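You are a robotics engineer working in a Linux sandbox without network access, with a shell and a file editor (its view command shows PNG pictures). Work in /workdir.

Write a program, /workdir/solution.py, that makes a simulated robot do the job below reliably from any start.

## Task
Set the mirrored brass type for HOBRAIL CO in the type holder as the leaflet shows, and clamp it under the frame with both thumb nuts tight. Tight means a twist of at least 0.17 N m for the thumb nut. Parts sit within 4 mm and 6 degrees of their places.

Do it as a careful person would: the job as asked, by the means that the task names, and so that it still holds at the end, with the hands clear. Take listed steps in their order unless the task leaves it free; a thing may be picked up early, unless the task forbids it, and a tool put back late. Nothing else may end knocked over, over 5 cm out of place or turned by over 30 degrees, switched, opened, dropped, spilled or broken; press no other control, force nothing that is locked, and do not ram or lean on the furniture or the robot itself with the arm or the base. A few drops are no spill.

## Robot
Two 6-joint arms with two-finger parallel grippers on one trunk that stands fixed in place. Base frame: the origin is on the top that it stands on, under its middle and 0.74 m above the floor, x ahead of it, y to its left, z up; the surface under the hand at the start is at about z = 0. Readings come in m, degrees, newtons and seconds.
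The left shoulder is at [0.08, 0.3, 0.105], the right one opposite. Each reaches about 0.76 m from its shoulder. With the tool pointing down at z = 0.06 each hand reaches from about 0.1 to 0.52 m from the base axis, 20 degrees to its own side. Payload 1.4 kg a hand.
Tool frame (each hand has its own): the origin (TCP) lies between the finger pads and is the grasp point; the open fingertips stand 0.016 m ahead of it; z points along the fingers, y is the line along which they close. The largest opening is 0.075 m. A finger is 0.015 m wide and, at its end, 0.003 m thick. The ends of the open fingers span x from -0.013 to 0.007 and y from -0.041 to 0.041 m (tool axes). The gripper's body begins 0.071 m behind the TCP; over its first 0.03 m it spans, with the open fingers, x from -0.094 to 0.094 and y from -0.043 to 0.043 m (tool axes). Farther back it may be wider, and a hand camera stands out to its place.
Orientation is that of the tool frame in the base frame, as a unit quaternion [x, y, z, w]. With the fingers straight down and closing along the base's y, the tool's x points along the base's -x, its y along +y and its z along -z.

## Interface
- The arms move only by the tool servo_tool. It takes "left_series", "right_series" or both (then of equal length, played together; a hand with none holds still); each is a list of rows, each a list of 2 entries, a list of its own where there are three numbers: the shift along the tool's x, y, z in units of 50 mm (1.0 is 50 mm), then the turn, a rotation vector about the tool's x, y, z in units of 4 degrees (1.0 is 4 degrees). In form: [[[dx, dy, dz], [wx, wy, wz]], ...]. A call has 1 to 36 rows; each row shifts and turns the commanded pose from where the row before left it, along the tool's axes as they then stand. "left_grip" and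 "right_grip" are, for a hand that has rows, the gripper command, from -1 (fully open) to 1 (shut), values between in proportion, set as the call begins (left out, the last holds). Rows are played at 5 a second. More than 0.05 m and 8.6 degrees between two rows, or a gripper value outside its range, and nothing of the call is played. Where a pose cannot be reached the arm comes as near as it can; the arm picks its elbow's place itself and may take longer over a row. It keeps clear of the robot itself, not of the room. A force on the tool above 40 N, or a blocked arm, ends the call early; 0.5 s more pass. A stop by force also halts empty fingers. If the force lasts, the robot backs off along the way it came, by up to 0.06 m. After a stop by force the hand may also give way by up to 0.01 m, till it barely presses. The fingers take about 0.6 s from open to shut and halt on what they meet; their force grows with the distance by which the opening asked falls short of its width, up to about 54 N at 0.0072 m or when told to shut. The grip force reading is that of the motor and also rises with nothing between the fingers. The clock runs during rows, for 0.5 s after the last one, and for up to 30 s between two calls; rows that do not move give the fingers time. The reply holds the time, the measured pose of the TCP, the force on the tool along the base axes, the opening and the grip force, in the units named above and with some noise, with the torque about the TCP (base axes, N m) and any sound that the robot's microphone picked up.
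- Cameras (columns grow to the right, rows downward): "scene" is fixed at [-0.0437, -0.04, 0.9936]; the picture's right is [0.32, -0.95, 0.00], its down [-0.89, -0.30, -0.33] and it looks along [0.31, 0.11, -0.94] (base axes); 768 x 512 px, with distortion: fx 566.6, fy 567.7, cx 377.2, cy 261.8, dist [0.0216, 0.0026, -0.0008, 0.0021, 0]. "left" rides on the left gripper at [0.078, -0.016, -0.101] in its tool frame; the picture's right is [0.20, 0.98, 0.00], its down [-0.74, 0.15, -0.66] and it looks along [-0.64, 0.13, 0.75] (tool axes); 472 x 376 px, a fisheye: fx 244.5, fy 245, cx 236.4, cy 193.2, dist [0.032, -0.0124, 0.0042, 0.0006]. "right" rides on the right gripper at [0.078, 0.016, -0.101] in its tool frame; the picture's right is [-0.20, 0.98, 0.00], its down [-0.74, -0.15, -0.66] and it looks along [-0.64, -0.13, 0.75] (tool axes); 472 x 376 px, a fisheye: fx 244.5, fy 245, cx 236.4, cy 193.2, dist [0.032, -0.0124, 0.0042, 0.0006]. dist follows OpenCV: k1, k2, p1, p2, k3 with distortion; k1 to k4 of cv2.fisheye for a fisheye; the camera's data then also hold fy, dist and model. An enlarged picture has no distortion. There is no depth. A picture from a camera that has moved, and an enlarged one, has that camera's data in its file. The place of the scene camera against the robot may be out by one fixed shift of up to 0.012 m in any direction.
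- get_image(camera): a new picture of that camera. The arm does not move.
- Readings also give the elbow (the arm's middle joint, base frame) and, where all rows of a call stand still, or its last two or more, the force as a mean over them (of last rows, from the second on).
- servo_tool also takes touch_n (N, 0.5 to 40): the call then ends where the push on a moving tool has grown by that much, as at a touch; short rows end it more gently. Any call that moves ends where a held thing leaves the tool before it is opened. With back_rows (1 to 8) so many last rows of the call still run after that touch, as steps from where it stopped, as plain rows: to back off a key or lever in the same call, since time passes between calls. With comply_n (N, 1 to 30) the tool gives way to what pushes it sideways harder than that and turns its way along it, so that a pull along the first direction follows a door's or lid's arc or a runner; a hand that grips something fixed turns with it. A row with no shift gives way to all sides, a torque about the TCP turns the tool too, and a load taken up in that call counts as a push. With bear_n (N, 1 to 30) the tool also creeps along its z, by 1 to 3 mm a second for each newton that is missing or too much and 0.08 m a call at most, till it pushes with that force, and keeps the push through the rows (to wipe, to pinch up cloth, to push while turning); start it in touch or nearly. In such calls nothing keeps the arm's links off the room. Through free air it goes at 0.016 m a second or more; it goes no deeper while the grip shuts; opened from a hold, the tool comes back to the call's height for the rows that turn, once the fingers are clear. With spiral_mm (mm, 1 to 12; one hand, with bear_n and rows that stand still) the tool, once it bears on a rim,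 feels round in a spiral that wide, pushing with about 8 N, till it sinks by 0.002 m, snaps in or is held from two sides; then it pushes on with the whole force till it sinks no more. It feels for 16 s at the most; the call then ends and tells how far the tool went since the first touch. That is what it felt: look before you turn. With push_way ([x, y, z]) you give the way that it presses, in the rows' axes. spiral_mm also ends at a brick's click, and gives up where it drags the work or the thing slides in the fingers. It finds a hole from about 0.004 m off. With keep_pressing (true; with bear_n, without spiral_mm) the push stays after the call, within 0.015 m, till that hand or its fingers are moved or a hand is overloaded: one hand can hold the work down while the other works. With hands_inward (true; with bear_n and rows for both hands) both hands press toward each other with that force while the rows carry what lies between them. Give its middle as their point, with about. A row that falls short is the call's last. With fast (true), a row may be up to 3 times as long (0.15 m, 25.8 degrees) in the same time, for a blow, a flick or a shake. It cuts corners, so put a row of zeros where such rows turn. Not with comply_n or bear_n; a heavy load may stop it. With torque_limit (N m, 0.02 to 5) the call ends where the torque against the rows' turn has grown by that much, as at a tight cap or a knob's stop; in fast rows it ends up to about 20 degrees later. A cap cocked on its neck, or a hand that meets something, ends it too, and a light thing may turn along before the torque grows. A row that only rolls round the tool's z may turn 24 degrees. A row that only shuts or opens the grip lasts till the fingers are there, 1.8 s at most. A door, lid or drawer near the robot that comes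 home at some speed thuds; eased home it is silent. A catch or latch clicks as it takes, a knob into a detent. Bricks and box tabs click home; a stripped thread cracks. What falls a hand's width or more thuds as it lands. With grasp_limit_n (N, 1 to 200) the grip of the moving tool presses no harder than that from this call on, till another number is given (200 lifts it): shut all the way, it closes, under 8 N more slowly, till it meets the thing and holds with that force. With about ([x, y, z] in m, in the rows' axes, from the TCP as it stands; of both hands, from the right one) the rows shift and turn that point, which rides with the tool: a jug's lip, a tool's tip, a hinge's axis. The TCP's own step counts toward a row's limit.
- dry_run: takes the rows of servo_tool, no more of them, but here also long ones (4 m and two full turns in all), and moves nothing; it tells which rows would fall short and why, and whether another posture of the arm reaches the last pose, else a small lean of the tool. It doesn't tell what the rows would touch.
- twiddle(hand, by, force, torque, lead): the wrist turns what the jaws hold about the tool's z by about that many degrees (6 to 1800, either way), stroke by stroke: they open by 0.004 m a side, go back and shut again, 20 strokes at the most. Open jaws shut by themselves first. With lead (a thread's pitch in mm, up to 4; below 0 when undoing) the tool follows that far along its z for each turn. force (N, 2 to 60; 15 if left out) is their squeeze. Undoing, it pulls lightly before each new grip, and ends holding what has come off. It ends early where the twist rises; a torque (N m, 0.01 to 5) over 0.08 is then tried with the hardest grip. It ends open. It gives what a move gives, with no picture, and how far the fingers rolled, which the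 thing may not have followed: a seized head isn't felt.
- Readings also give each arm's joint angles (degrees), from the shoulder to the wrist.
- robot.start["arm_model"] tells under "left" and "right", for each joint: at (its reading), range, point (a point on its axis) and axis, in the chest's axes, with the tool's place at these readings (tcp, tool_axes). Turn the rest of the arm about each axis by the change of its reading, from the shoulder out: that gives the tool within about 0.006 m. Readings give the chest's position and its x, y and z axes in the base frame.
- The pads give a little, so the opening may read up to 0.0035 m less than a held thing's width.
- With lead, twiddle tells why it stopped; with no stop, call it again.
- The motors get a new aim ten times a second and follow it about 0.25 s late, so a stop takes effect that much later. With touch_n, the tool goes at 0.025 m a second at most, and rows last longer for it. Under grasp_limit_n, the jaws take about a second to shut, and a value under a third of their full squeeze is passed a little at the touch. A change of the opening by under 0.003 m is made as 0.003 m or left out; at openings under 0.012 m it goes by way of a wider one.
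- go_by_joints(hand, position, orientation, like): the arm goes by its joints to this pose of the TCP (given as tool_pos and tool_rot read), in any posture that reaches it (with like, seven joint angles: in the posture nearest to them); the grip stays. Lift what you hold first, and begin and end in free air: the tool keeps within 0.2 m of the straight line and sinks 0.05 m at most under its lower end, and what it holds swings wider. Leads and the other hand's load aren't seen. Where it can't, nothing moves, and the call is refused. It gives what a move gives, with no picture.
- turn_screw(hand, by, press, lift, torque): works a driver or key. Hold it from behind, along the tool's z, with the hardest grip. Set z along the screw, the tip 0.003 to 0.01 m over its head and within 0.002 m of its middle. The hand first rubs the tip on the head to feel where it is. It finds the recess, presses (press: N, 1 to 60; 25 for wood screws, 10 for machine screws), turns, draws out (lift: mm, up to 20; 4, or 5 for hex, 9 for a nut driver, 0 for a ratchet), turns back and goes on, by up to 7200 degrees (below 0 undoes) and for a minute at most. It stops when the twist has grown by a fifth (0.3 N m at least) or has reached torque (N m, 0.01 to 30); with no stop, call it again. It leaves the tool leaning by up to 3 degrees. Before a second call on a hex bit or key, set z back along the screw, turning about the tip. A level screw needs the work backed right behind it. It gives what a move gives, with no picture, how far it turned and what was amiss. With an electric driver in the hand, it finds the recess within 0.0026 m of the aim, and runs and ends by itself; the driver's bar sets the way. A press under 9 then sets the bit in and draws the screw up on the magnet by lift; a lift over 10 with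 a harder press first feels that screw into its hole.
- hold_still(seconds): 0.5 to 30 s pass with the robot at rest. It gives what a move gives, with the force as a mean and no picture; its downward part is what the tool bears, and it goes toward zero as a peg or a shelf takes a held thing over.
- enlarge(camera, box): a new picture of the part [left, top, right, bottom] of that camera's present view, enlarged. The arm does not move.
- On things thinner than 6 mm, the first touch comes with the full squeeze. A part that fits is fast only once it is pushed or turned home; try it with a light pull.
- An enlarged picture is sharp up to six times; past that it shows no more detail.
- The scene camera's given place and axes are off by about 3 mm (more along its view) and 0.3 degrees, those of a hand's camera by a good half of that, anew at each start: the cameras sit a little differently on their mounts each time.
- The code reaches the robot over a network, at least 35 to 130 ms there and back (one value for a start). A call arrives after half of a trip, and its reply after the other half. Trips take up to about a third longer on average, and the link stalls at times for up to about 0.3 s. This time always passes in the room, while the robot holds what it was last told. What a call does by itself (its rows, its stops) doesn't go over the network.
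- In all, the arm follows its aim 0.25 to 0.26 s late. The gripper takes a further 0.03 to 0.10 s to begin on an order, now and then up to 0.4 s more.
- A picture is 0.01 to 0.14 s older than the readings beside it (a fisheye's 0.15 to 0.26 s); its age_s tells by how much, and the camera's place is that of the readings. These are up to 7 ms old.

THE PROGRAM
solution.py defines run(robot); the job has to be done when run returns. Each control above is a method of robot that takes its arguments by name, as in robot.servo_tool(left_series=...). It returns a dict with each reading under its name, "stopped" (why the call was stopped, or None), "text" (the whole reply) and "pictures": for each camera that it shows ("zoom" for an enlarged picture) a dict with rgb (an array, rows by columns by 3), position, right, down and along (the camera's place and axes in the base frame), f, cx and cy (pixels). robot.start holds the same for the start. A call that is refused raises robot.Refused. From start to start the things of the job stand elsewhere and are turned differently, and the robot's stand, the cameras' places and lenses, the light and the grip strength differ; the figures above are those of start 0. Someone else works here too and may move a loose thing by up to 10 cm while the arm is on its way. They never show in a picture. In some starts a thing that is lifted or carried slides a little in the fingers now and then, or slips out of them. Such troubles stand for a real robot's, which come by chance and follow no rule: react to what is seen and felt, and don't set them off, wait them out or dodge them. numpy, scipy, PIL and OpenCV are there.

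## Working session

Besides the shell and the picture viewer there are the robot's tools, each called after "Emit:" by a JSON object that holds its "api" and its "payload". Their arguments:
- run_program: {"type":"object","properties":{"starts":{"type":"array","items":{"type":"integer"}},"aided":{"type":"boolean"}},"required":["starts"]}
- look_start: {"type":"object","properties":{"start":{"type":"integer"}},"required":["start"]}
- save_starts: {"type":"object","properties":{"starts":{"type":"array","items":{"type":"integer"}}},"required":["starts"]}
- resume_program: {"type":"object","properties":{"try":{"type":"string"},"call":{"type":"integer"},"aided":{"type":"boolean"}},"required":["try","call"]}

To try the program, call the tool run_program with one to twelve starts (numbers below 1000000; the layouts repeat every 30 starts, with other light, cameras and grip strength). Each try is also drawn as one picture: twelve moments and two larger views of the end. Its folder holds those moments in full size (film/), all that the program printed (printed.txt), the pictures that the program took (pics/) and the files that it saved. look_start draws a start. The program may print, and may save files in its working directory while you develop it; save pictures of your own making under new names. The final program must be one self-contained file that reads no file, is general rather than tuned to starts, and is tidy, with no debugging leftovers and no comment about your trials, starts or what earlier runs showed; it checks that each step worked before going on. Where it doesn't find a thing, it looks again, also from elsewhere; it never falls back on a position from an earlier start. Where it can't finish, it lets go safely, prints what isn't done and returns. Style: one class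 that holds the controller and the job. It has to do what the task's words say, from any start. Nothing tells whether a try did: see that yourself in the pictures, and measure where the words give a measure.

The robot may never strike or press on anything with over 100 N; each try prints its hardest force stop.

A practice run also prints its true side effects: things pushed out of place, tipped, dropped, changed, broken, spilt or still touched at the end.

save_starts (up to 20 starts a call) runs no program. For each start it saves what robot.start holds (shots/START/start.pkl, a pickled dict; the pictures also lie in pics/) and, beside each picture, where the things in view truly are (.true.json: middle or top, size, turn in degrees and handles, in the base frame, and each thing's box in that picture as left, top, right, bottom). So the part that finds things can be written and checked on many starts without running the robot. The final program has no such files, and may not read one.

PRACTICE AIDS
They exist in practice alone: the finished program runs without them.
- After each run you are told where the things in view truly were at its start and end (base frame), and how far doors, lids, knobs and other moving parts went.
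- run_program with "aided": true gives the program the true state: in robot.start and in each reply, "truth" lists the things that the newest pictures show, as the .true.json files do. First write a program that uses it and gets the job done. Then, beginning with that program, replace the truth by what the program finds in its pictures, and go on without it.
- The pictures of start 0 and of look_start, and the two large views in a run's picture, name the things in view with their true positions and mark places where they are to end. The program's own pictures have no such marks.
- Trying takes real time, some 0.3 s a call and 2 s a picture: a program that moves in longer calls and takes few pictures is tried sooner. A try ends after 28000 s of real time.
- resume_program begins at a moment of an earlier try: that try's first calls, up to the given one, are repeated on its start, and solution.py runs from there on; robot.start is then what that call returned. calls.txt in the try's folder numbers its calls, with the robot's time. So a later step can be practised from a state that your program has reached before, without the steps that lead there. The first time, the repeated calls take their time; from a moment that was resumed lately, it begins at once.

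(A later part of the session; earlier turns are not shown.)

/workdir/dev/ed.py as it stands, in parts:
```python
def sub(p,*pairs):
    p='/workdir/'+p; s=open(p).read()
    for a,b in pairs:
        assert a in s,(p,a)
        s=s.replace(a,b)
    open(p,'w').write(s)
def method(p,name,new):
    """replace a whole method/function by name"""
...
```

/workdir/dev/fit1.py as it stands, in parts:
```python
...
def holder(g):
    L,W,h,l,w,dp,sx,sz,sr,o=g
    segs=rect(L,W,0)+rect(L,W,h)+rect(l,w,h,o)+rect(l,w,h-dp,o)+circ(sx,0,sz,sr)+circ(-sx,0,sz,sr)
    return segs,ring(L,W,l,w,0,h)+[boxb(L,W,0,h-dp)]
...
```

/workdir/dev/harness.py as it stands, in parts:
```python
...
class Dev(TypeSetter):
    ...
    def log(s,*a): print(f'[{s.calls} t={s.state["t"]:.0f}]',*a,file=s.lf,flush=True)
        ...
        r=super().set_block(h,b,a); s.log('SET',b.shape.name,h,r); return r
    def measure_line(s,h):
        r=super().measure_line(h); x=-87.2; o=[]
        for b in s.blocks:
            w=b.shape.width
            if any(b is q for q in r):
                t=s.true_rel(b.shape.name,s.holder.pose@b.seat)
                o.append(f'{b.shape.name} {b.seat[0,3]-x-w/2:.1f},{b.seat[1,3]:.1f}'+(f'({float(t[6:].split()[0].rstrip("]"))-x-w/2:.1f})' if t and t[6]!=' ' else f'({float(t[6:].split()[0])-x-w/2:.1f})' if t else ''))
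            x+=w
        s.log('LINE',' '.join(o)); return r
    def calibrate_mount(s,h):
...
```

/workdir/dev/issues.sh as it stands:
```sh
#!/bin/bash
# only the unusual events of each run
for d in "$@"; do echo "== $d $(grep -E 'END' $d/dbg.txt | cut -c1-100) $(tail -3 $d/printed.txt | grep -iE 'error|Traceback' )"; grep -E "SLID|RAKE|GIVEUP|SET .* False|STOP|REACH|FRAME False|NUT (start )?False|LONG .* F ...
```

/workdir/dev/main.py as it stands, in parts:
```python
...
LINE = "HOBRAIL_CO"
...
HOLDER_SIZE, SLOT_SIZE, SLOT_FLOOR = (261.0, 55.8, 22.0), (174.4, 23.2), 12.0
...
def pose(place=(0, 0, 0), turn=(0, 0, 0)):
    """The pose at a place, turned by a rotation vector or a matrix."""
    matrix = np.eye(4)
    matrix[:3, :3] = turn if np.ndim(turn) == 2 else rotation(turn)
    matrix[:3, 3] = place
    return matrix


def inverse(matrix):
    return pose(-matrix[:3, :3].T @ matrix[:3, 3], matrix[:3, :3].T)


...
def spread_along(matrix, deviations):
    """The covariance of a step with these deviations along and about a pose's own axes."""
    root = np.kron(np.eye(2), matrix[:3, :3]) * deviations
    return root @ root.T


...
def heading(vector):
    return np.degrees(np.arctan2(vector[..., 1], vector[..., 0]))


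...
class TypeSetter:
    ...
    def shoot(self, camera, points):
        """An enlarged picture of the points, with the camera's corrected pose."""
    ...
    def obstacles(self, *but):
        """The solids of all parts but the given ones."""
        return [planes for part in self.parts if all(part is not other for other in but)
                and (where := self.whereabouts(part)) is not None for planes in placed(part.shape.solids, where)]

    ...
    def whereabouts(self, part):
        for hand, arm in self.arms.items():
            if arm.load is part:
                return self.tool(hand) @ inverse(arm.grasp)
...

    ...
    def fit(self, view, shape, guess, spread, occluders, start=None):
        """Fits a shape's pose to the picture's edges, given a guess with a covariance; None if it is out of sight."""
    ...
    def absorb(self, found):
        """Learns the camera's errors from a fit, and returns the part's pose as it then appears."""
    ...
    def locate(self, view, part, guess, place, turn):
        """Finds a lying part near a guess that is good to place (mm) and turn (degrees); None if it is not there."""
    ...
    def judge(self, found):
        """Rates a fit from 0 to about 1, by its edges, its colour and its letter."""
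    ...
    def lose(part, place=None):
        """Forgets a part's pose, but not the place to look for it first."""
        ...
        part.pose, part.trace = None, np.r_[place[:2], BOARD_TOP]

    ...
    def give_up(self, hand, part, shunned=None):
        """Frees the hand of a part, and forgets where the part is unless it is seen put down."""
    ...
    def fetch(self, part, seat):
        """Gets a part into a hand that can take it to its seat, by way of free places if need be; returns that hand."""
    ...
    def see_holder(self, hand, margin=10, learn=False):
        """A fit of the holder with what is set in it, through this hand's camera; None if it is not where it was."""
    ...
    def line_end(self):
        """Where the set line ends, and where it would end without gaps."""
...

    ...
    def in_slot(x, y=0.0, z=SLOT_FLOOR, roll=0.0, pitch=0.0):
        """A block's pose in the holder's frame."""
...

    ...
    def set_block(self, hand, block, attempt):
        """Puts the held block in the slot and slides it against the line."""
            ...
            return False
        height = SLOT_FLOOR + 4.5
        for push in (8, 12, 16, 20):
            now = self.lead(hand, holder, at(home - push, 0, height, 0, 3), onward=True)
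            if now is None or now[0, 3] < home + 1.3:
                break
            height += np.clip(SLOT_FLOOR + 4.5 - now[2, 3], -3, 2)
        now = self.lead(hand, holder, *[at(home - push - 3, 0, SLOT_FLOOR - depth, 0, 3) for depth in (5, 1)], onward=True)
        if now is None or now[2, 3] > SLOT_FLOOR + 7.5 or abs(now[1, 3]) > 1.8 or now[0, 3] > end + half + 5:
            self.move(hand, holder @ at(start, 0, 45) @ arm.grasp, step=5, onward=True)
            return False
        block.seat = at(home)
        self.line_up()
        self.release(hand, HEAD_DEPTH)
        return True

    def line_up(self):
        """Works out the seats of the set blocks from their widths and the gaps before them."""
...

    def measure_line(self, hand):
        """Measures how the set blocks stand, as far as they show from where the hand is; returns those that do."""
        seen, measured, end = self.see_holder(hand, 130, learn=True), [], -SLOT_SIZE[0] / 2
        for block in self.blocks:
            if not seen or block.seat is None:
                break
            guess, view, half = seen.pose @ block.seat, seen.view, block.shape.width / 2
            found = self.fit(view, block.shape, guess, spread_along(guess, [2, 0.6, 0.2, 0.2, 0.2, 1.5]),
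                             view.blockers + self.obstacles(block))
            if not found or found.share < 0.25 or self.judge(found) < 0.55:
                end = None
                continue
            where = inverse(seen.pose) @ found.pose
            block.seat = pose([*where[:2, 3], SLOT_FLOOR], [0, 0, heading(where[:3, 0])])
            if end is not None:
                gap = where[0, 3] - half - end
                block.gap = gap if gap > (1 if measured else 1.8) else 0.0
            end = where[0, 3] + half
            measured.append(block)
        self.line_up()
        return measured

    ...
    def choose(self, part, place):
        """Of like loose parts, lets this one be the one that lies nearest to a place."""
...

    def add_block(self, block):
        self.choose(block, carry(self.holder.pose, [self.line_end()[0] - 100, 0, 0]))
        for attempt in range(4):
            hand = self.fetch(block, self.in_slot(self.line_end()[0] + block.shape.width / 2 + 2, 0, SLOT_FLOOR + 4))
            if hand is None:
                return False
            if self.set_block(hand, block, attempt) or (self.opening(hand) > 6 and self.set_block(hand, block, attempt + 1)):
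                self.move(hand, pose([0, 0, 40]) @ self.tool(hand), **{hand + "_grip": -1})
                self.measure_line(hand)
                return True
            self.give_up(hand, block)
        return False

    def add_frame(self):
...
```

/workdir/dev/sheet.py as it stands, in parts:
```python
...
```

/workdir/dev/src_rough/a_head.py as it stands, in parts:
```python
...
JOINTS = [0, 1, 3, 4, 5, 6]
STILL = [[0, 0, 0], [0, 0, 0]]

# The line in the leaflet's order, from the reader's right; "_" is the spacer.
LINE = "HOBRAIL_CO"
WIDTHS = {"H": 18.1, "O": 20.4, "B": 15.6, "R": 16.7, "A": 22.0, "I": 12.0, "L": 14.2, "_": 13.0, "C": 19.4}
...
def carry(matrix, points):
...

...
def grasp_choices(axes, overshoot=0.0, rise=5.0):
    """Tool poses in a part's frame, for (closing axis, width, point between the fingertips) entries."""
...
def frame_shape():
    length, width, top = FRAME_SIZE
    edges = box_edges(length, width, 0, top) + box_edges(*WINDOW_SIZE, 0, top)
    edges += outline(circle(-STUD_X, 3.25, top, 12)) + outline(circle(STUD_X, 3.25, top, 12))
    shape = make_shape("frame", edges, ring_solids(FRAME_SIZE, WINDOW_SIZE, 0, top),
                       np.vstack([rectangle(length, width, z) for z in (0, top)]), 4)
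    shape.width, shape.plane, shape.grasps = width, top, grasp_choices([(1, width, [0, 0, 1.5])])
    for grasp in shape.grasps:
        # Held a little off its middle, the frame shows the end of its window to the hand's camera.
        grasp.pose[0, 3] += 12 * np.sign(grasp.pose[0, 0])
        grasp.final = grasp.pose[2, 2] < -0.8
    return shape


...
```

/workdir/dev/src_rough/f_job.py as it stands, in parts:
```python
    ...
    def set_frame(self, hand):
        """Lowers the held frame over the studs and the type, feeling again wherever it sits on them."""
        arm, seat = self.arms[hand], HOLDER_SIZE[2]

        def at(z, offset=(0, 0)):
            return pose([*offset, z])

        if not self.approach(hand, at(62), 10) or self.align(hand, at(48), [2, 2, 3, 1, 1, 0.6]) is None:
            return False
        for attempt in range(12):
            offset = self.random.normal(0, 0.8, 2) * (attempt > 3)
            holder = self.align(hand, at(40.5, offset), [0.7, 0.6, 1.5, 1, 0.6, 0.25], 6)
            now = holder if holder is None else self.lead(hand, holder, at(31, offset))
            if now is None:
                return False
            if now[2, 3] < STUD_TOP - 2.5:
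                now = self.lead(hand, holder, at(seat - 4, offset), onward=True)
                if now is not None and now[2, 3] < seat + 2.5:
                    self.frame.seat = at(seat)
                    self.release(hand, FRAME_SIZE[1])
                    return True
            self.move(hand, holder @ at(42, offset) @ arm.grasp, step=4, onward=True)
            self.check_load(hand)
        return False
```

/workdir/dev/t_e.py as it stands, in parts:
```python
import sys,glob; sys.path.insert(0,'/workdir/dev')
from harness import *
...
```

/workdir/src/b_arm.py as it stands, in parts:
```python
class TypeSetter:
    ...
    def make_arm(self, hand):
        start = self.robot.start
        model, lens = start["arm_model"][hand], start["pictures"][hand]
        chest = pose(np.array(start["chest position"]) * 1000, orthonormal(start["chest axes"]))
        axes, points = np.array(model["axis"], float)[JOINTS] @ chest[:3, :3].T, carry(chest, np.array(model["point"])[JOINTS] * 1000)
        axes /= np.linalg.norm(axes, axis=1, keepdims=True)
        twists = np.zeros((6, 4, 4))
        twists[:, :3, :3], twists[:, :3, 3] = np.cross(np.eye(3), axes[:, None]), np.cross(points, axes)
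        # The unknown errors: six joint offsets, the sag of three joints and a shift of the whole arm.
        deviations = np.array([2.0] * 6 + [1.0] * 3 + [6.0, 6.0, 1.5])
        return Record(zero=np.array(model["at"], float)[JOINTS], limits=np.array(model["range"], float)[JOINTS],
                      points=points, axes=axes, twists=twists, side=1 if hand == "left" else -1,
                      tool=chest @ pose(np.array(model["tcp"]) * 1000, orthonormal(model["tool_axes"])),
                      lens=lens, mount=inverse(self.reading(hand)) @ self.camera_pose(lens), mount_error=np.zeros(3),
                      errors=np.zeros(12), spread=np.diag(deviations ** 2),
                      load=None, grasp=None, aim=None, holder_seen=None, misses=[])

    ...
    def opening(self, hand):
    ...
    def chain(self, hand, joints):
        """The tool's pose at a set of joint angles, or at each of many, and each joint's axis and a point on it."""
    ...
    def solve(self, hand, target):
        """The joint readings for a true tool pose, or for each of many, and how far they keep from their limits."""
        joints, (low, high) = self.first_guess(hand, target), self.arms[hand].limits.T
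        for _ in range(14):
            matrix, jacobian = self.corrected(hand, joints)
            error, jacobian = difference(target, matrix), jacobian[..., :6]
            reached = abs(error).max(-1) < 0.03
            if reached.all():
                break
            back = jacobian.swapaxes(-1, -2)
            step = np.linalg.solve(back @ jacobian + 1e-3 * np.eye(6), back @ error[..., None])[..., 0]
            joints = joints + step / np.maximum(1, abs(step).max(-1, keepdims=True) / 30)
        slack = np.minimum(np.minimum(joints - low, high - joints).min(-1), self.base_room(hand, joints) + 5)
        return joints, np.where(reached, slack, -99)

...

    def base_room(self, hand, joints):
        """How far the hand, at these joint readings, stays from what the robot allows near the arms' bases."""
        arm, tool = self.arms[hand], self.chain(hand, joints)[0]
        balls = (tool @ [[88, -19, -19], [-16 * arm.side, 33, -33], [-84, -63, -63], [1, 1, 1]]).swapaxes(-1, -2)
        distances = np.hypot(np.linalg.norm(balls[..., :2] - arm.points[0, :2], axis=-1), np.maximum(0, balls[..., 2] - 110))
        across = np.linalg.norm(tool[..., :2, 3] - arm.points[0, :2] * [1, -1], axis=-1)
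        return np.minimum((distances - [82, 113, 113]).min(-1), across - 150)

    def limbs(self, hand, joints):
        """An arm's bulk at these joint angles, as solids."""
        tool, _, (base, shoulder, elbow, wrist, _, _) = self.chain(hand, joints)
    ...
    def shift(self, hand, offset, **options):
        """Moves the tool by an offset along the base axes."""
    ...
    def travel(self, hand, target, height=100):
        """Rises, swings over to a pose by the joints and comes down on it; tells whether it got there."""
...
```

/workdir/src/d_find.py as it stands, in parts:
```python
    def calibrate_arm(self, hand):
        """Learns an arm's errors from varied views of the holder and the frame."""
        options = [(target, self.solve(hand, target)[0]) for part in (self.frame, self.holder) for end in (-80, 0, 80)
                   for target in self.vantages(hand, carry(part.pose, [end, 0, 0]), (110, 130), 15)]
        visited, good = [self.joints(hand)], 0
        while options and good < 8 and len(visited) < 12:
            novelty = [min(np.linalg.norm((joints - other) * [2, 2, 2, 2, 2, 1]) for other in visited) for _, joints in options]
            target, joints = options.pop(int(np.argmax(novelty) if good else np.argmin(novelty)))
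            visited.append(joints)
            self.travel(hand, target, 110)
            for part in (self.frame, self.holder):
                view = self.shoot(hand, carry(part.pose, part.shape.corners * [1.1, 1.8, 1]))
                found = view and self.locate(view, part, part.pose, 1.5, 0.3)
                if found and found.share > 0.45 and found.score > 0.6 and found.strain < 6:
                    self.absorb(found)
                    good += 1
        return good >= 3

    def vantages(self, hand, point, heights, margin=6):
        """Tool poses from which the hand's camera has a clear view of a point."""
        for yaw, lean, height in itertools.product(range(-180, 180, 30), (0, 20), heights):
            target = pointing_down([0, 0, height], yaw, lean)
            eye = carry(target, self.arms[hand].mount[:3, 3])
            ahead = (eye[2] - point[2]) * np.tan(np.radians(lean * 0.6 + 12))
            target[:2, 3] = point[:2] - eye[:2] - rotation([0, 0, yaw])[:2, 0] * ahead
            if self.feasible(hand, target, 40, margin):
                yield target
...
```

```bash
cd /workdir; cat > /tmp/e.py <<'EOF'
import sys,re; sys.path.insert(0,'/workdir/dev')
from ed import *
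method('src/d_find.py','calibrate_arm','''
    def calibrate_arm(self, hand):
        """Learns an arm's errors from varied views of the holder and the frame, afresh if later views don't bear them out."""
        arm, marks = self.arms[hand], [part for part in (self.frame, self.holder) if part.seat is None and part.pose is not None]
        options = [(target, self.solve(hand, target)[0]) for part in marks for end in (-80, 0, 80)
                   for target in self.vantages(hand, carry(part.pose, [end, 0, 0]), (110, 130), 15)]
        visited, good, bad = [self.joints(hand)], 0, 0
        while options and good < 8 and len(visited) < 25:
            if good == 0:
                arm.errors, arm.spread = np.zeros(12), np.diag(ARM_ERRORS ** 2)
            novelty = [min(np.linalg.norm((joints - other) * [2, 2, 2, 2, 2, 1]) for other in visited) for _, joints in options]
            target, joints = options.pop(np.argsort(novelty)[-1 if good else min(4 * len(visited) - 4, len(options) // 2)])
            visited.append(joints)
            self.travel(hand, target, 110)
            for part in marks:
                view = self.shoot(hand, carry(part.pose, part.shape.corners * [1.1, 1.8, 1]))
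                found = view and self.locate(view, part, part.pose, 1.5, 0.3)
                if found and found.share > 0.45 and found.score > (0.68 if good else 0.77) and found.strain < 6:
                    self.absorb(found)
                    good += 1
                elif found and found.share > 0.45 and good:
                    bad += 1
            if bad > good + 1:
                good, bad = 0, 0
        return good >= 4
''')
sub('src/b_arm.py',("""        # The unknown errors: six joint offsets, the sag of three joints and a shift of the whole arm.
        deviations = np.array([2.0] * 6 + [1.0] * 3 + [6.0, 6.0, 1.5])
""",""),("np.diag(deviations ** 2)","np.diag(ARM_ERRORS ** 2)"))
sub('src/a_head.py',("STILL = [[0, 0, 0], [0, 0, 0]]\n","""STILL = [[0, 0, 0], [0, 0, 0]]
# The likely sizes of an arm's unknown errors: six joint offsets, the sag of three joints and a shift of the whole.
ARM_ERRORS = np.array([2.0] * 6 + [1.0] * 3 + [6.0, 6.0, 1.5])
"""),("grasp_choices([(1, width, [0, 0, 1.5])])","grasp_choices([(1, width, [0, 0, 2.3])])"))
sub('src/f_job.py',("now[2, 3] < seat + 2.5:","now[2, 3] < seat + 6.5:"))
EOF
python3 /tmp/e.py; dev/build.sh; show(){ awk -F'[][]' -v a=$2 -v b=$3 '{split($2,q," "); if (q[1]>=a && q[1]<=b) print}' runs/$1/dbg.txt | sed -E 's/array\(//g; s/ +/ /g; s/\[ /[/g' | grep -E "${4:- at |load|PLAN|SET|no holder}" | cut -c1-${5:-125}; }; declare -f show > dev/show.sh; show 036_start4 360 414 | head -24; show 036_start1 292 333 | head -30
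```

```text
[365 t=557] load True w 17.5 F 31.4 in tool [10.23 0.04 35.53] [0.14 15.12 0.1 ]
[367 t=562] load True w 17.5 F 30.8 in tool [12.08 -1.7 35.67] [0.14 15.33 -0.12]
[368 t=562] at [14.8 -7.2 55.5] [-11.9 0.8 -0.5] F [0.8, 1.4, -0.8] TRUE [13.81 -4.14 55.5 ] tilt 12
[368 t=562] SET I right False
[370 t=565] load True w 17.5 F 31.5 in tool [11.91 -1.2 34.98] [-0.08 15.4 -0.18]
[371 t=565] at [20.5 3.1 61.7] [10.8 0.1 0.7] F [-0.7, -0.2, -1.3] TRUE [18.68 0.48 61.5 ] tilt 11
[371 t=565] SET I right False
[373 t=569] load True w 17.5 F 31.9 in tool [10.66 -0.5 35.09] [0.13 15.11 -0.08]
[378 t=576] PLAN I [315. -258. 12.] ('right', 1, [-0.26, 0. , -0.97]), None) 0.1s
[395 t=591] load True w 17.5 F 31.8 in tool [8.8 -0.45 31.68] [-0.18 14.69 0.02]
[397 t=595] load True w 17.5 F 31.3 in tool [10.42 -0.63 31.17] [-0.43 15.13 -0.05]
[398 t=595] at [17.6 0.7 59.8] [10.9 0.7 -0.3] F [-0.2, -0.5, -1.2] TRUE [16.39 -2.31 60.5 ] tilt 11
[400 t=597] at [19.1 2.6 40. ] [11.7 0.6 0.1] F [0.4, 1.6, 0.0] TRUE [17.72 0.19 40.5 ] tilt 12
[401 t=597] at [19.1 2.6 40. ] [11.7 0.6 0.1] F [0.4, 1.6, 0.0] TRUE [17.72 0.19 40.5 ] tilt 12
[403 t=599] at [20.8 3.7 26.3] [11.9 0.1 0.3] F [0.7, 0.0, -0.3] TRUE [18.68 0.48 27.5 ] tilt 12
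[405 t=601] at [21. 4.8 28.8] [12.1 -0. 0.3] F [0.2, 1.2, -0.3] TRUE [19.34 1.73 28.5 ] tilt 12
[407 t=602] at [20.1 4.2 28.6] [12.3 -0. 0.2] F [0.2, 1.0, -0.1] TRUE [18.38 1.44 28.5 ] tilt 12
[409 t=605] at [19.1 3.3 22.8] [12. -0.2 0. ] F [-0.2, 1.2, -0.6] TRUE [17.72 0.19 23.5 ] tilt 12
[411 t=606] at [18.8 3.5 20.8] [12. -0.2 0. ] F [0.2, 0.5, 0.4] TRUE [16.76 -0.1 21.5 ] tilt 12
[413 t=611] at [20.4 -7.5 21.3] [-0.4 0.4 -1.1] F [0.1, 0.3, 3.6] TRUE [19.1 -7.75 21.5 ] tilt 1
[414 t=613] SET I right False
[293 t=488] at [-17.2 -3.8 28.2] [-13.2 -0.4 -0.2] F [-0.6, 0.5, 0.0] TRUE [-17.71 -0.5 26.5 ] tilt 13
[295 t=490] at [-18.1 -1.6 20.5] [-12.8 -0.4 -0.4] F [-1.3, 0.1, 0.4] TRUE [-18.33 1.4 19.5 ] tilt 12
[297 t=494] at [-15.4 0.5 14.2] [-0.7 2.1 -0.2] F [-1.7, 0.2, 3.2] TRUE [-16.76 -0.19 11.5 ] tilt 1
[299 t=497] at [-22.6 0.5 14.3] [0.8 1.2 0. ] F [0.1, 2.4, -0.6] TRUE [-19.92 -0.16 12.5 ] tilt 1
[301 t=498] at [-17.8 0.7 15.7] [1.3 0.5 0.2] F [0.5, 2.2, -0.9] TRUE [-20.23 0.79 13.5 ] tilt 1
[303 t=500] at [-16.7 0.9 17.2] [1.3 -0.1 0.1] F [1.3, 3.0, -1.0] TRUE [-21.18 0.48 14.5 ] tilt 2
[305 t=501] at [-16.5 0.8 17.4] [1.3 -0.8 0.1] F [1.8, 4.3, -0.4] TRUE [-21.18 0.48 15.5 ] tilt 3
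[307 t=504] at [-16.9 1.1 14.9] [1.4 -1.3 0.4] F [1.6, 4.3, 0.6] TRUE [-21.18 0.48 12.5 ] tilt 3
[308 t=507] SET R left False
[310 t=509] load True w 18.0 F 29.9 in tool [-3.56 0.45 28.88] [0.34 -1.45 0.04]
[311 t=509] at [-16.7 -3. 58.5] [-11.2 0.1 -0.5] F [0.9, -0.8, -0.6] TRUE [-17.71 -0.5 56.5 ] tilt 12
[313 t=510] at [-17.9 -3.7 44.8] [-12.8 0.3 0.2] F [0.8, 1.2, -0.3] TRUE [-18.66 -0.81 43.5 ] tilt 12
[314 t=510] at [-18.3 -3.3 45. ] [-12.8 0.4 0.2] F [0.8, 1.2, -0.3] TRUE [-18.66 -0.81 43.5 ] tilt 12
[316 t=512] at [-17.2 -2.3 28.9] [-12.4 -0.1 0.2] F [-0.9, 0.1, -0.3] TRUE [-16.76 -0.19 27.5 ] tilt 12
[318 t=514] at [-14.7 -2. 22.3] [-10.4 -0.1 -0.5] F [-0.7, -0.5, 2.3] TRUE [-15.81 0.12 19.5 ] tilt 12
[320 t=516] at [-16. -2.7 20.9] [-12. -0.3 -0.4] F [-1.0, -0.9, 3.7] TRUE [-15.81 0.12 19.5 ] tilt 12
[322 t=520] at [-14. 0.1 14.2] [-0.4 2.1 -0.3] F [-0.1, -0.2, 5.4] TRUE [-14.55 -0.52 11.5 ] tilt 1
[324 t=522] at [-18.5 0.3 14.5] [1.3 1.1 -0.1] F [0.2, 1.8, -1.3] TRUE [-19.92 -0.16 12.5 ] tilt 1
[326 t=524] at [-17.1 0.9 16.8] [1.7 0.5 0.1] F [1.2, 4.2, -1.7] TRUE [-19.92 -0.16 14.5 ] tilt 2
[328 t=525] at [-17. 1. 16.5] [1.8 -0.1 0.3] F [0.2, 1.6, -1.0] TRUE [-21.18 0.48 14.5 ] tilt 2
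[330 t=527] at [-16.8 1.2 16.4] [2. -1. 0.3] F [0.5, 3.7, -0.4] TRUE [-21.18 0.48 14.5 ] tilt 3
[332 t=529] at [-17. 0.7 14.6] [1.8 -1.2 0.3] F [0.9, 5.0, 0.5] TRUE [-21.18 0.48 12.5 ] tilt 3
[333 t=532] SET R left False
```

```bash
cd /workdir; . dev/show.sh; show 036_start1 297 307 "fit" 120; python3 dev/sheet.py dev/a.png 3 0.8 $(. dev/show.sh; show 036_start1 299 305 "fit x" | awk '{printf "runs/036_start1/v%03d.jpg ",$3}' | cut -d' ' -f1,2,4)
```

```text
[297 t=494] 105 fit x5 left holder sc 0.82 sh 0.21 st 2.0 [1. -0.7 2.5 0.1 -0.2 0.4] err [-0.74 -11.26] yaw 0.5 tz 0.03 
[299 t=497] 106 fit x9 left holder sc 0.69 sh 0.24 st 2.2 [-0.2 1.2 3. -0. -0.3 0.2] err [-1.94 -9.4 ] yaw 0.3 tz 0.03 t
[301 t=498] 107 fit x5 left holder sc 0.81 sh 0.23 st 3.0 [-1.9 -3.8 3.3 -0.2 -0.2 0.1] err [-3.67 -14.39] yaw 0.2 tz 0.
[303 t=500] 108 fit x5 left holder sc 0.80 sh 0.22 st 3.6 [-2.6 -5.3 3.5 -0.2 -0.1 0.1] err [-4.37 -15.85] yaw 0.2 tz 0.
[305 t=501] 109 fit x6 left holder sc 0.79 sh 0.23 st 3.7 [-3. -5.5 3.4 -0.2 -0. 0.2] err [-4.69 -16.06] yaw 0.3 tz 0.03
[307 t=504] 110 fit x4 left holder sc 0.83 sh 0.23 st 3.5 [-2.6 -5. 3.2 -0.3 -0.3 0.1] err [-4.35 -15.58] yaw 0.2 tz 0.0
```

View /workdir/dev/a.png

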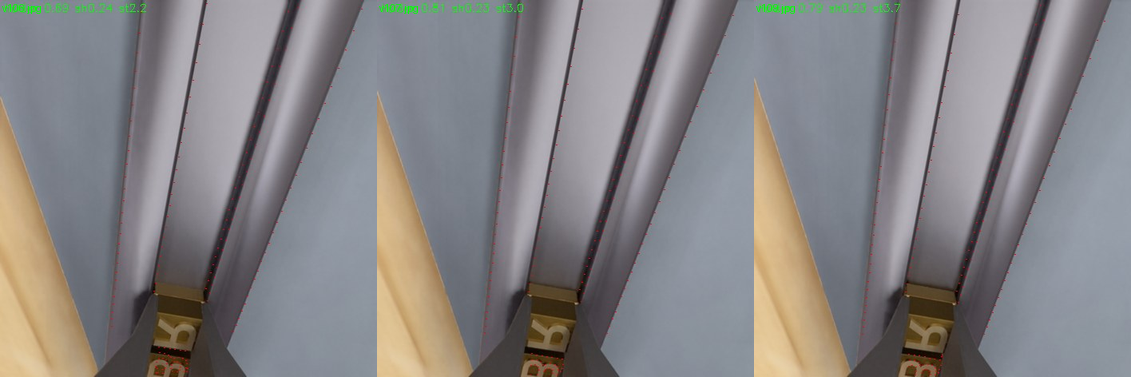

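```bash
cd /workdir; . dev/show.sh; for d in runs/036_start[14567] runs/030_start{0,14}; do grep -A12 "SET .* True" $d/dbg.txt | grep -E "SET .* True|LINE" | awk '/SET/{n=$4} /LINE/{k=(NF-3)/2; printf "%s:%s/%d ", n, $(NF-1)==n?"ok":"MISS", k} END{print ""}'; done; show 036_start7 173 262 "PLAN|SET|GIVEUP|RAKE|inspect|spot" 150 | head -20
```

```text
H:ok/1 O:ok/2 B:ok/3 R:ok/4 A:ok/5 I:ok/6 L:ok/7 _:ok/5 C:ok/7 O:ok/9 
H:ok/1 O:ok/2 B:ok/3 R:ok/4 A:ok/5 I:ok/6 L:ok/6 _:ok/8 C:ok/6 O:ok/9 
H:ok/1 O:ok/2 B:ok/3 R:ok/4 A:ok/5 I:ok/6 L:ok/7 _:ok/7 C:ok/8 O:ok/9 
H:ok/1 O:ok/2 B:ok/3 R:ok/4 A:ok/5 I:ok/6 L:ok/7 _:ok/8 C:ok/8 O:ok/8 
H:ok/1 O:ok/2 B:ok/3 R:ok/4 A:ok/5 I:ok/5 L:ok/6 _:ok/8 C:ok/7 O:ok/9 
H:ok/1 O:ok/2 B:ok/3 R:ok/4 A:ok/5 I:ok/6 L:ok/4 _:ok/7 C:ok/7 O:ok/7 
H:ok/1 O:ok/2 B:ok/3 R:ok/4 A:ok/5 I:ok/6 L:ok/7 _:ok/7 C:ok/8 O:ok/8 
[173 t=304] SET B right False
[173 t=304] GIVEUP right B w 0.0
[175 t=308] inspect [361. -282. 12.]
[178 t=311] spot 32 right [('B', [367, -219], 0, 0.92)]
[178 t=311] PLAN B [367. -219. 20.] ('right', 2, [1., -0., 0.]), ([227., -141., 20.]), [-1., 0., 0.]))) 28.7s
[196 t=362] spot 34 right [('B', [226, -143], 0, 0.93)]
[196 t=362] PLAN B [226. -143. 20.] ('left', 1, [0.79, 0. , -0.61]), ([215., -141., 12.]), [0., 0., 1.]))) 3.2s
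[233 t=410] spot 36 left [('B', [229, -149], 0, 0.92)]
[233 t=410] PLAN B [229. -149. 20.] ('left', 1, [0.79, 0. , -0.61]), ([215., -141., 12.]), [0., 0., 1.]))) 4.5s
```

```bash
cd /workdir; cat > /tmp/e.py <<'EOF'
import sys,re; sys.path.insert(0,'/workdir/dev')
from ed import *
method('src/b_arm.py','base_room','''
    def base_room(self, hand, joints):
        """How far the hand, at these joint readings, stays from what the robot allows near the arms' bases."""
        arm = self.arms[hand]
        marks = np.array([[88, -16 * arm.side, -84, 1], [-19, 33, -63, 1], [-19, -33, -63, 1], [0, 0, 0, 1], [0, 0, -190, 1]])
        balls = marks @ self.chain(hand, joints)[0].swapaxes(-1, -2)
        own = np.hypot(np.linalg.norm(balls[..., :2] - arm.points[0, :2], axis=-1), np.maximum(0, balls[..., 2] - 110))
        other = np.linalg.norm(balls[..., :2] - arm.points[0, :2] * [1, -1], axis=-1)
        return np.minimum(own - [82, 113, 113, 0, 0], other - [110, 140, 140, 150, 150]).min(-1)
''')
sub('src/f_job.py',("now[0, 3] > end + half + 5:","now[0, 3] > end + half + 10:"))
method('src/f_job.py','measure_line','''
    def measure_line(self, hand, newest):
        """Measures how the set blocks stand, as far as they show from where the hand is; tells whether the newest does."""
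        seen, end, found = self.see_holder(hand, 130, learn=True), -SLOT_SIZE[0] / 2, None
        for number, block in enumerate(self.blocks):
            if not seen or block.seat is None:
                break
            guess, view, half = seen.pose @ block.seat, seen.view, block.shape.width / 2
            occluders = view.blockers + self.obstacles(block)
            for offset in (0, 5, 10, 15) if block is newest else (0,):
                start = seen.pose @ pose([offset, 0, 0]) @ block.seat
                found = self.fit(view, block.shape, start, spread_along(guess, [2, 0.6, 0.2, 0.2, 0.2, 1.5]), occluders)
                if found and found.share > 0.25 and self.judge(found) > 0.55:
                    break
            else:
                end, found = None, None
                continue
            where = inverse(seen.pose) @ found.pose
            block.seat = pose([*where[:2, 3], SLOT_FLOOR], [0, 0, heading(where[:3, 0])])
            if end is not None:
                gap = where[0, 3] - half - end
                block.gap = gap if gap > (1 if number else 1.8) else 0.0
            end = where[0, 3] + half
        self.line_up()
        return found is not None

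    def check_line(self, hand, newest):
        """Looks, from elsewhere if need be, whether the newest block stands in the line."""
        self.shift(hand, [0, 0, 40], **{hand + "_grip": -1})
        for _ in range(3):
            if self.measure_line(hand, newest):
                return True
            views = list(self.vantages(hand, self.whereabouts(newest)[:3, 3], (125,), 12))
            if views:
                self.travel(hand, views[self.random.integers(len(views))], 120)
        self.lose(newest, self.whereabouts(newest)[:3, 3])
        newest.seat, newest.gap = None, 0.0
        return False
''')
method('src/h_run.py','add_block','''
    def add_block(self, block):
        self.choose(block, carry(self.holder.pose, [self.line_end()[0] - 100, 0, 0]))
        for attempt in range(6):
            hand = self.fetch(block, self.in_slot(self.line_end()[0] + block.shape.width / 2 + 2, 0, SLOT_FLOOR + 4))
            if hand is None:
                return False
            if not (self.set_block(hand, block, attempt) or self.opening(hand) > 6 and self.set_block(hand, block, attempt + 1)):
                self.give_up(hand, block)
            elif self.check_line(hand, block):
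                return True
        return False
''')
sub('dev/harness.py',("""    def measure_line(s,h):
        r=super().measure_line(h); x=-87.2; o=[]""","""    def measure_line(s,h,b0):
        ok=super().measure_line(h,b0); r=[b for b in s.blocks if b.seat is not None]; x=-87.2; o=[]"""),("s.log('LINE',' '.join(o)); return r","s.log('LINE',ok,' '.join(o)); return ok"))
sub('dev/issues.sh',("SLID|RAKE","SLID|LINE False|RAKE"))
EOF
python3 /tmp/e.py; dev/build.sh; cp dev/main.py solution.py
```

```text
(no output)
```

Emit:
{"api": "run_program", "payload": {"starts": [8,9]}}

```text
start 8: the program ran to its end; ended at 1348 s after 878 calls; force stops 0; side effects: none; picture: runs/037_start8/film.png
truly, at the start (base frame, m): type holder middle [0.167, 0.024, 0.03], turned 116.0 degrees; letter h block middle [0.19, -0.232, 0.024], turned -32.0 degrees; letter o block middle [0.261, 0.39, 0.024], turned -75.0 degrees; letter b block middle [0.358, -0.306, 0.024], turned 48.0 degrees; letter r block middle [0.308, 0.384, 0.024], turned 88.0 degrees; letter a block middle [0.142, 0.263, 0.024], turned 177.0 degrees; letter i block middle [0.421, -0.035, 0.024], turned 177.0 degrees; letter l block middle [0.432, -0.102, 0.024], turned -110.0 degrees; spacer block middle [0.205, 0.244, 0.024], turned 2.0 degrees; letter c block middle [0.22, -0.306, 0.024], turned 168.0 degrees; letter o block middle [0.36, 0.232, 0.024], turned -135.0 degrees; clamp frame middle [0.33, 0.04, 0.024], turned -90.0 degrees; thumb nut middle [0.399, 0.163, 0.02], turned 4.0 degrees; thumb nut middle [0.418, 0.042, 0.02], turned -137.0 degrees; type board middle [0.295, 0.04, 0.01], turned -90.0 degrees; type leaflet middle [0.565, 0.04, 0.133], turned -90.0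 degrees
truly, at the end (base frame, m): type holder middle [0.168, 0.024, 0.03], turned 116.0 degrees; letter h block middle [0.202, -0.046, 0.036], turned -64.0 degrees; letter o block middle [0.134, 0.092, 0.036], turned 116.0 degrees; letter b block middle [0.185, -0.012, 0.036], turned -64.0 degrees; letter r block middle [0.179, 0.002, 0.036], turned -64.0 degrees; letter a block middle [0.169, 0.019, 0.036], turned -64.0 degrees; letter i block middle [0.162, 0.034, 0.036], turned -64.0 degrees; letter l block middle [0.156, 0.046, 0.036], turned -64.0 degrees; spacer block middle [0.15, 0.059, 0.036], turned -64.0 degrees; letter c block middle [0.143, 0.073, 0.036], turned -64.0 degrees; letter o block middle [0.194, -0.028, 0.036], turned 116.0 degrees; clamp frame middle [0.168, 0.023, 0.038], turned -63.0 degrees; thumb nut middle [0.399, 0.163, 0.02], turned 4.0 degrees; thumb nut middle [0.219, -0.079, 0.049], turned -52.0 degrees; blue t-shirt middle [0.232, -0.569, 0.032], its own corners (two of the hem, then the upper outer ends) [[0.311, -0.565, 0.001], [0.239, -0.573, 0.001], [0.183, -0.471, 0.001], [0.287, -0.646, 0.001]], the middle of its top edge [0.148, -0.547, 0.005], 20% lying open
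Not done: right nut, left nut

start 9: the program ran to its end; ended at 1317 s after 794 calls; force stops 0; side effects: none; picture: runs/037_start9/film.png
truly, at the start (base frame, m): type holder middle [0.238, 0.09, 0.03], turned 123.0 degrees; letter h block middle [0.211, -0.15, 0.024], turned -138.0 degrees; letter o block middle [0.327, 0.375, 0.024], turned -95.0 degrees; letter b block middle [0.428, -0.159, 0.024], turned -85.0 degrees; letter r block middle [0.35, 0.454, 0.024], turned 112.0 degrees; letter a block middle [0.256, 0.339, 0.024], turned -4.0 degrees; letter i block middle [0.45, 0.097, 0.024], turned -89.0 degrees; letter l block middle [0.453, -0.068, 0.024], turned 37.0 degrees; spacer block middle [0.191, 0.299, 0.024], turned 56.0 degrees; letter c block middle [0.332, -0.264, 0.024], turned -79.0 degrees; letter o block middle [0.412, 0.284, 0.024], turned 17.0 degrees; clamp frame middle [0.375, 0.094, 0.024], turned -90.0 degrees; thumb nut middle [0.371, 0.267, 0.02], turned -5.0 degrees; thumb nut middle [0.469, 0.021, 0.02], turned -81.0 degrees; type board middle [0.34, 0.094, 0.01], turned -90.0 degrees; blue t-shirt middle [0.282, -0.519, 0.032], its own corners (two of the hem, then the upper outer ends) [[0.361, -0.515, 0.001], [0.289, -0.523, 0.001], [0.233, -0.421, 0.001], [0.337, -0.596, 0.001]], the middle of its top edge [0.198, -0.497, 0.005], 20% lying open
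truly, at the end (base frame, m): type holder middle [0.239, 0.089, 0.03], turned 123.0 degrees; letter h block middle [0.281, 0.024, 0.036], turned 123.0 degrees; letter o block middle [0.197, 0.154, 0.036], turned 123.0 degrees; letter b block middle [0.26, 0.055, 0.036], turned -57.0 degrees; letter r block middle [0.251, 0.069, 0.036], turned -57.0 degrees; letter a block middle [0.241, 0.085, 0.036], turned -57.0 degrees; letter i block middle [0.232, 0.099, 0.036], turned -57.0 degrees; letter l block middle [0.225, 0.11, 0.036], turned -57.0 degrees; spacer block middle [0.218, 0.122, 0.036], turned -57.0 degrees; letter c block middle [0.209, 0.136, 0.036], turned -57.0 degrees; letter o block middle [0.27, 0.04, 0.036], turned -57.0 degrees; clamp frame middle [0.239, 0.089, 0.038], turned -57.0 degrees; thumb nut middle [0.176, 0.186, 0.049], turned 62.0 degrees; thumb nut middle [0.301, -0.007, 0.049], turned -179.0 degrees; blue t-shirt middle [0.282, -0.519, 0.032], its own corners (two of the hem, then the upper outer ends) [[0.361, -0.515, 0.001], [0.289, -0.523, 0.001], [0.233, -0.421, 0.001], [0.337, -0.596, 0.001]], the middle of its top edge [0.198, -0.497, 0.005], 20% lying open
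The type is set and clamped.
```

```bash
cd /workdir && ls && wc -l src/*.py dev/main.py && cat dev/build.sh && ls runs | tail -5
```

```text
dev
pics
runs
shots
solution.py
src
start0
   342 src/a_head.py
   189 src/b_arm.py
   281 src/c_vision.py
   320 src/d_find.py
   349 src/e_plan.py
   192 src/f_job.py
    74 src/g_nuts.py
   117 src/h_run.py
  1864 dev/main.py
  3728 total
#!/bin/bash
cd /workdir; cat src/[a-z]_*.py > dev/main.py
036_start6
036_start7
036_start8
037_start8
037_start9
```

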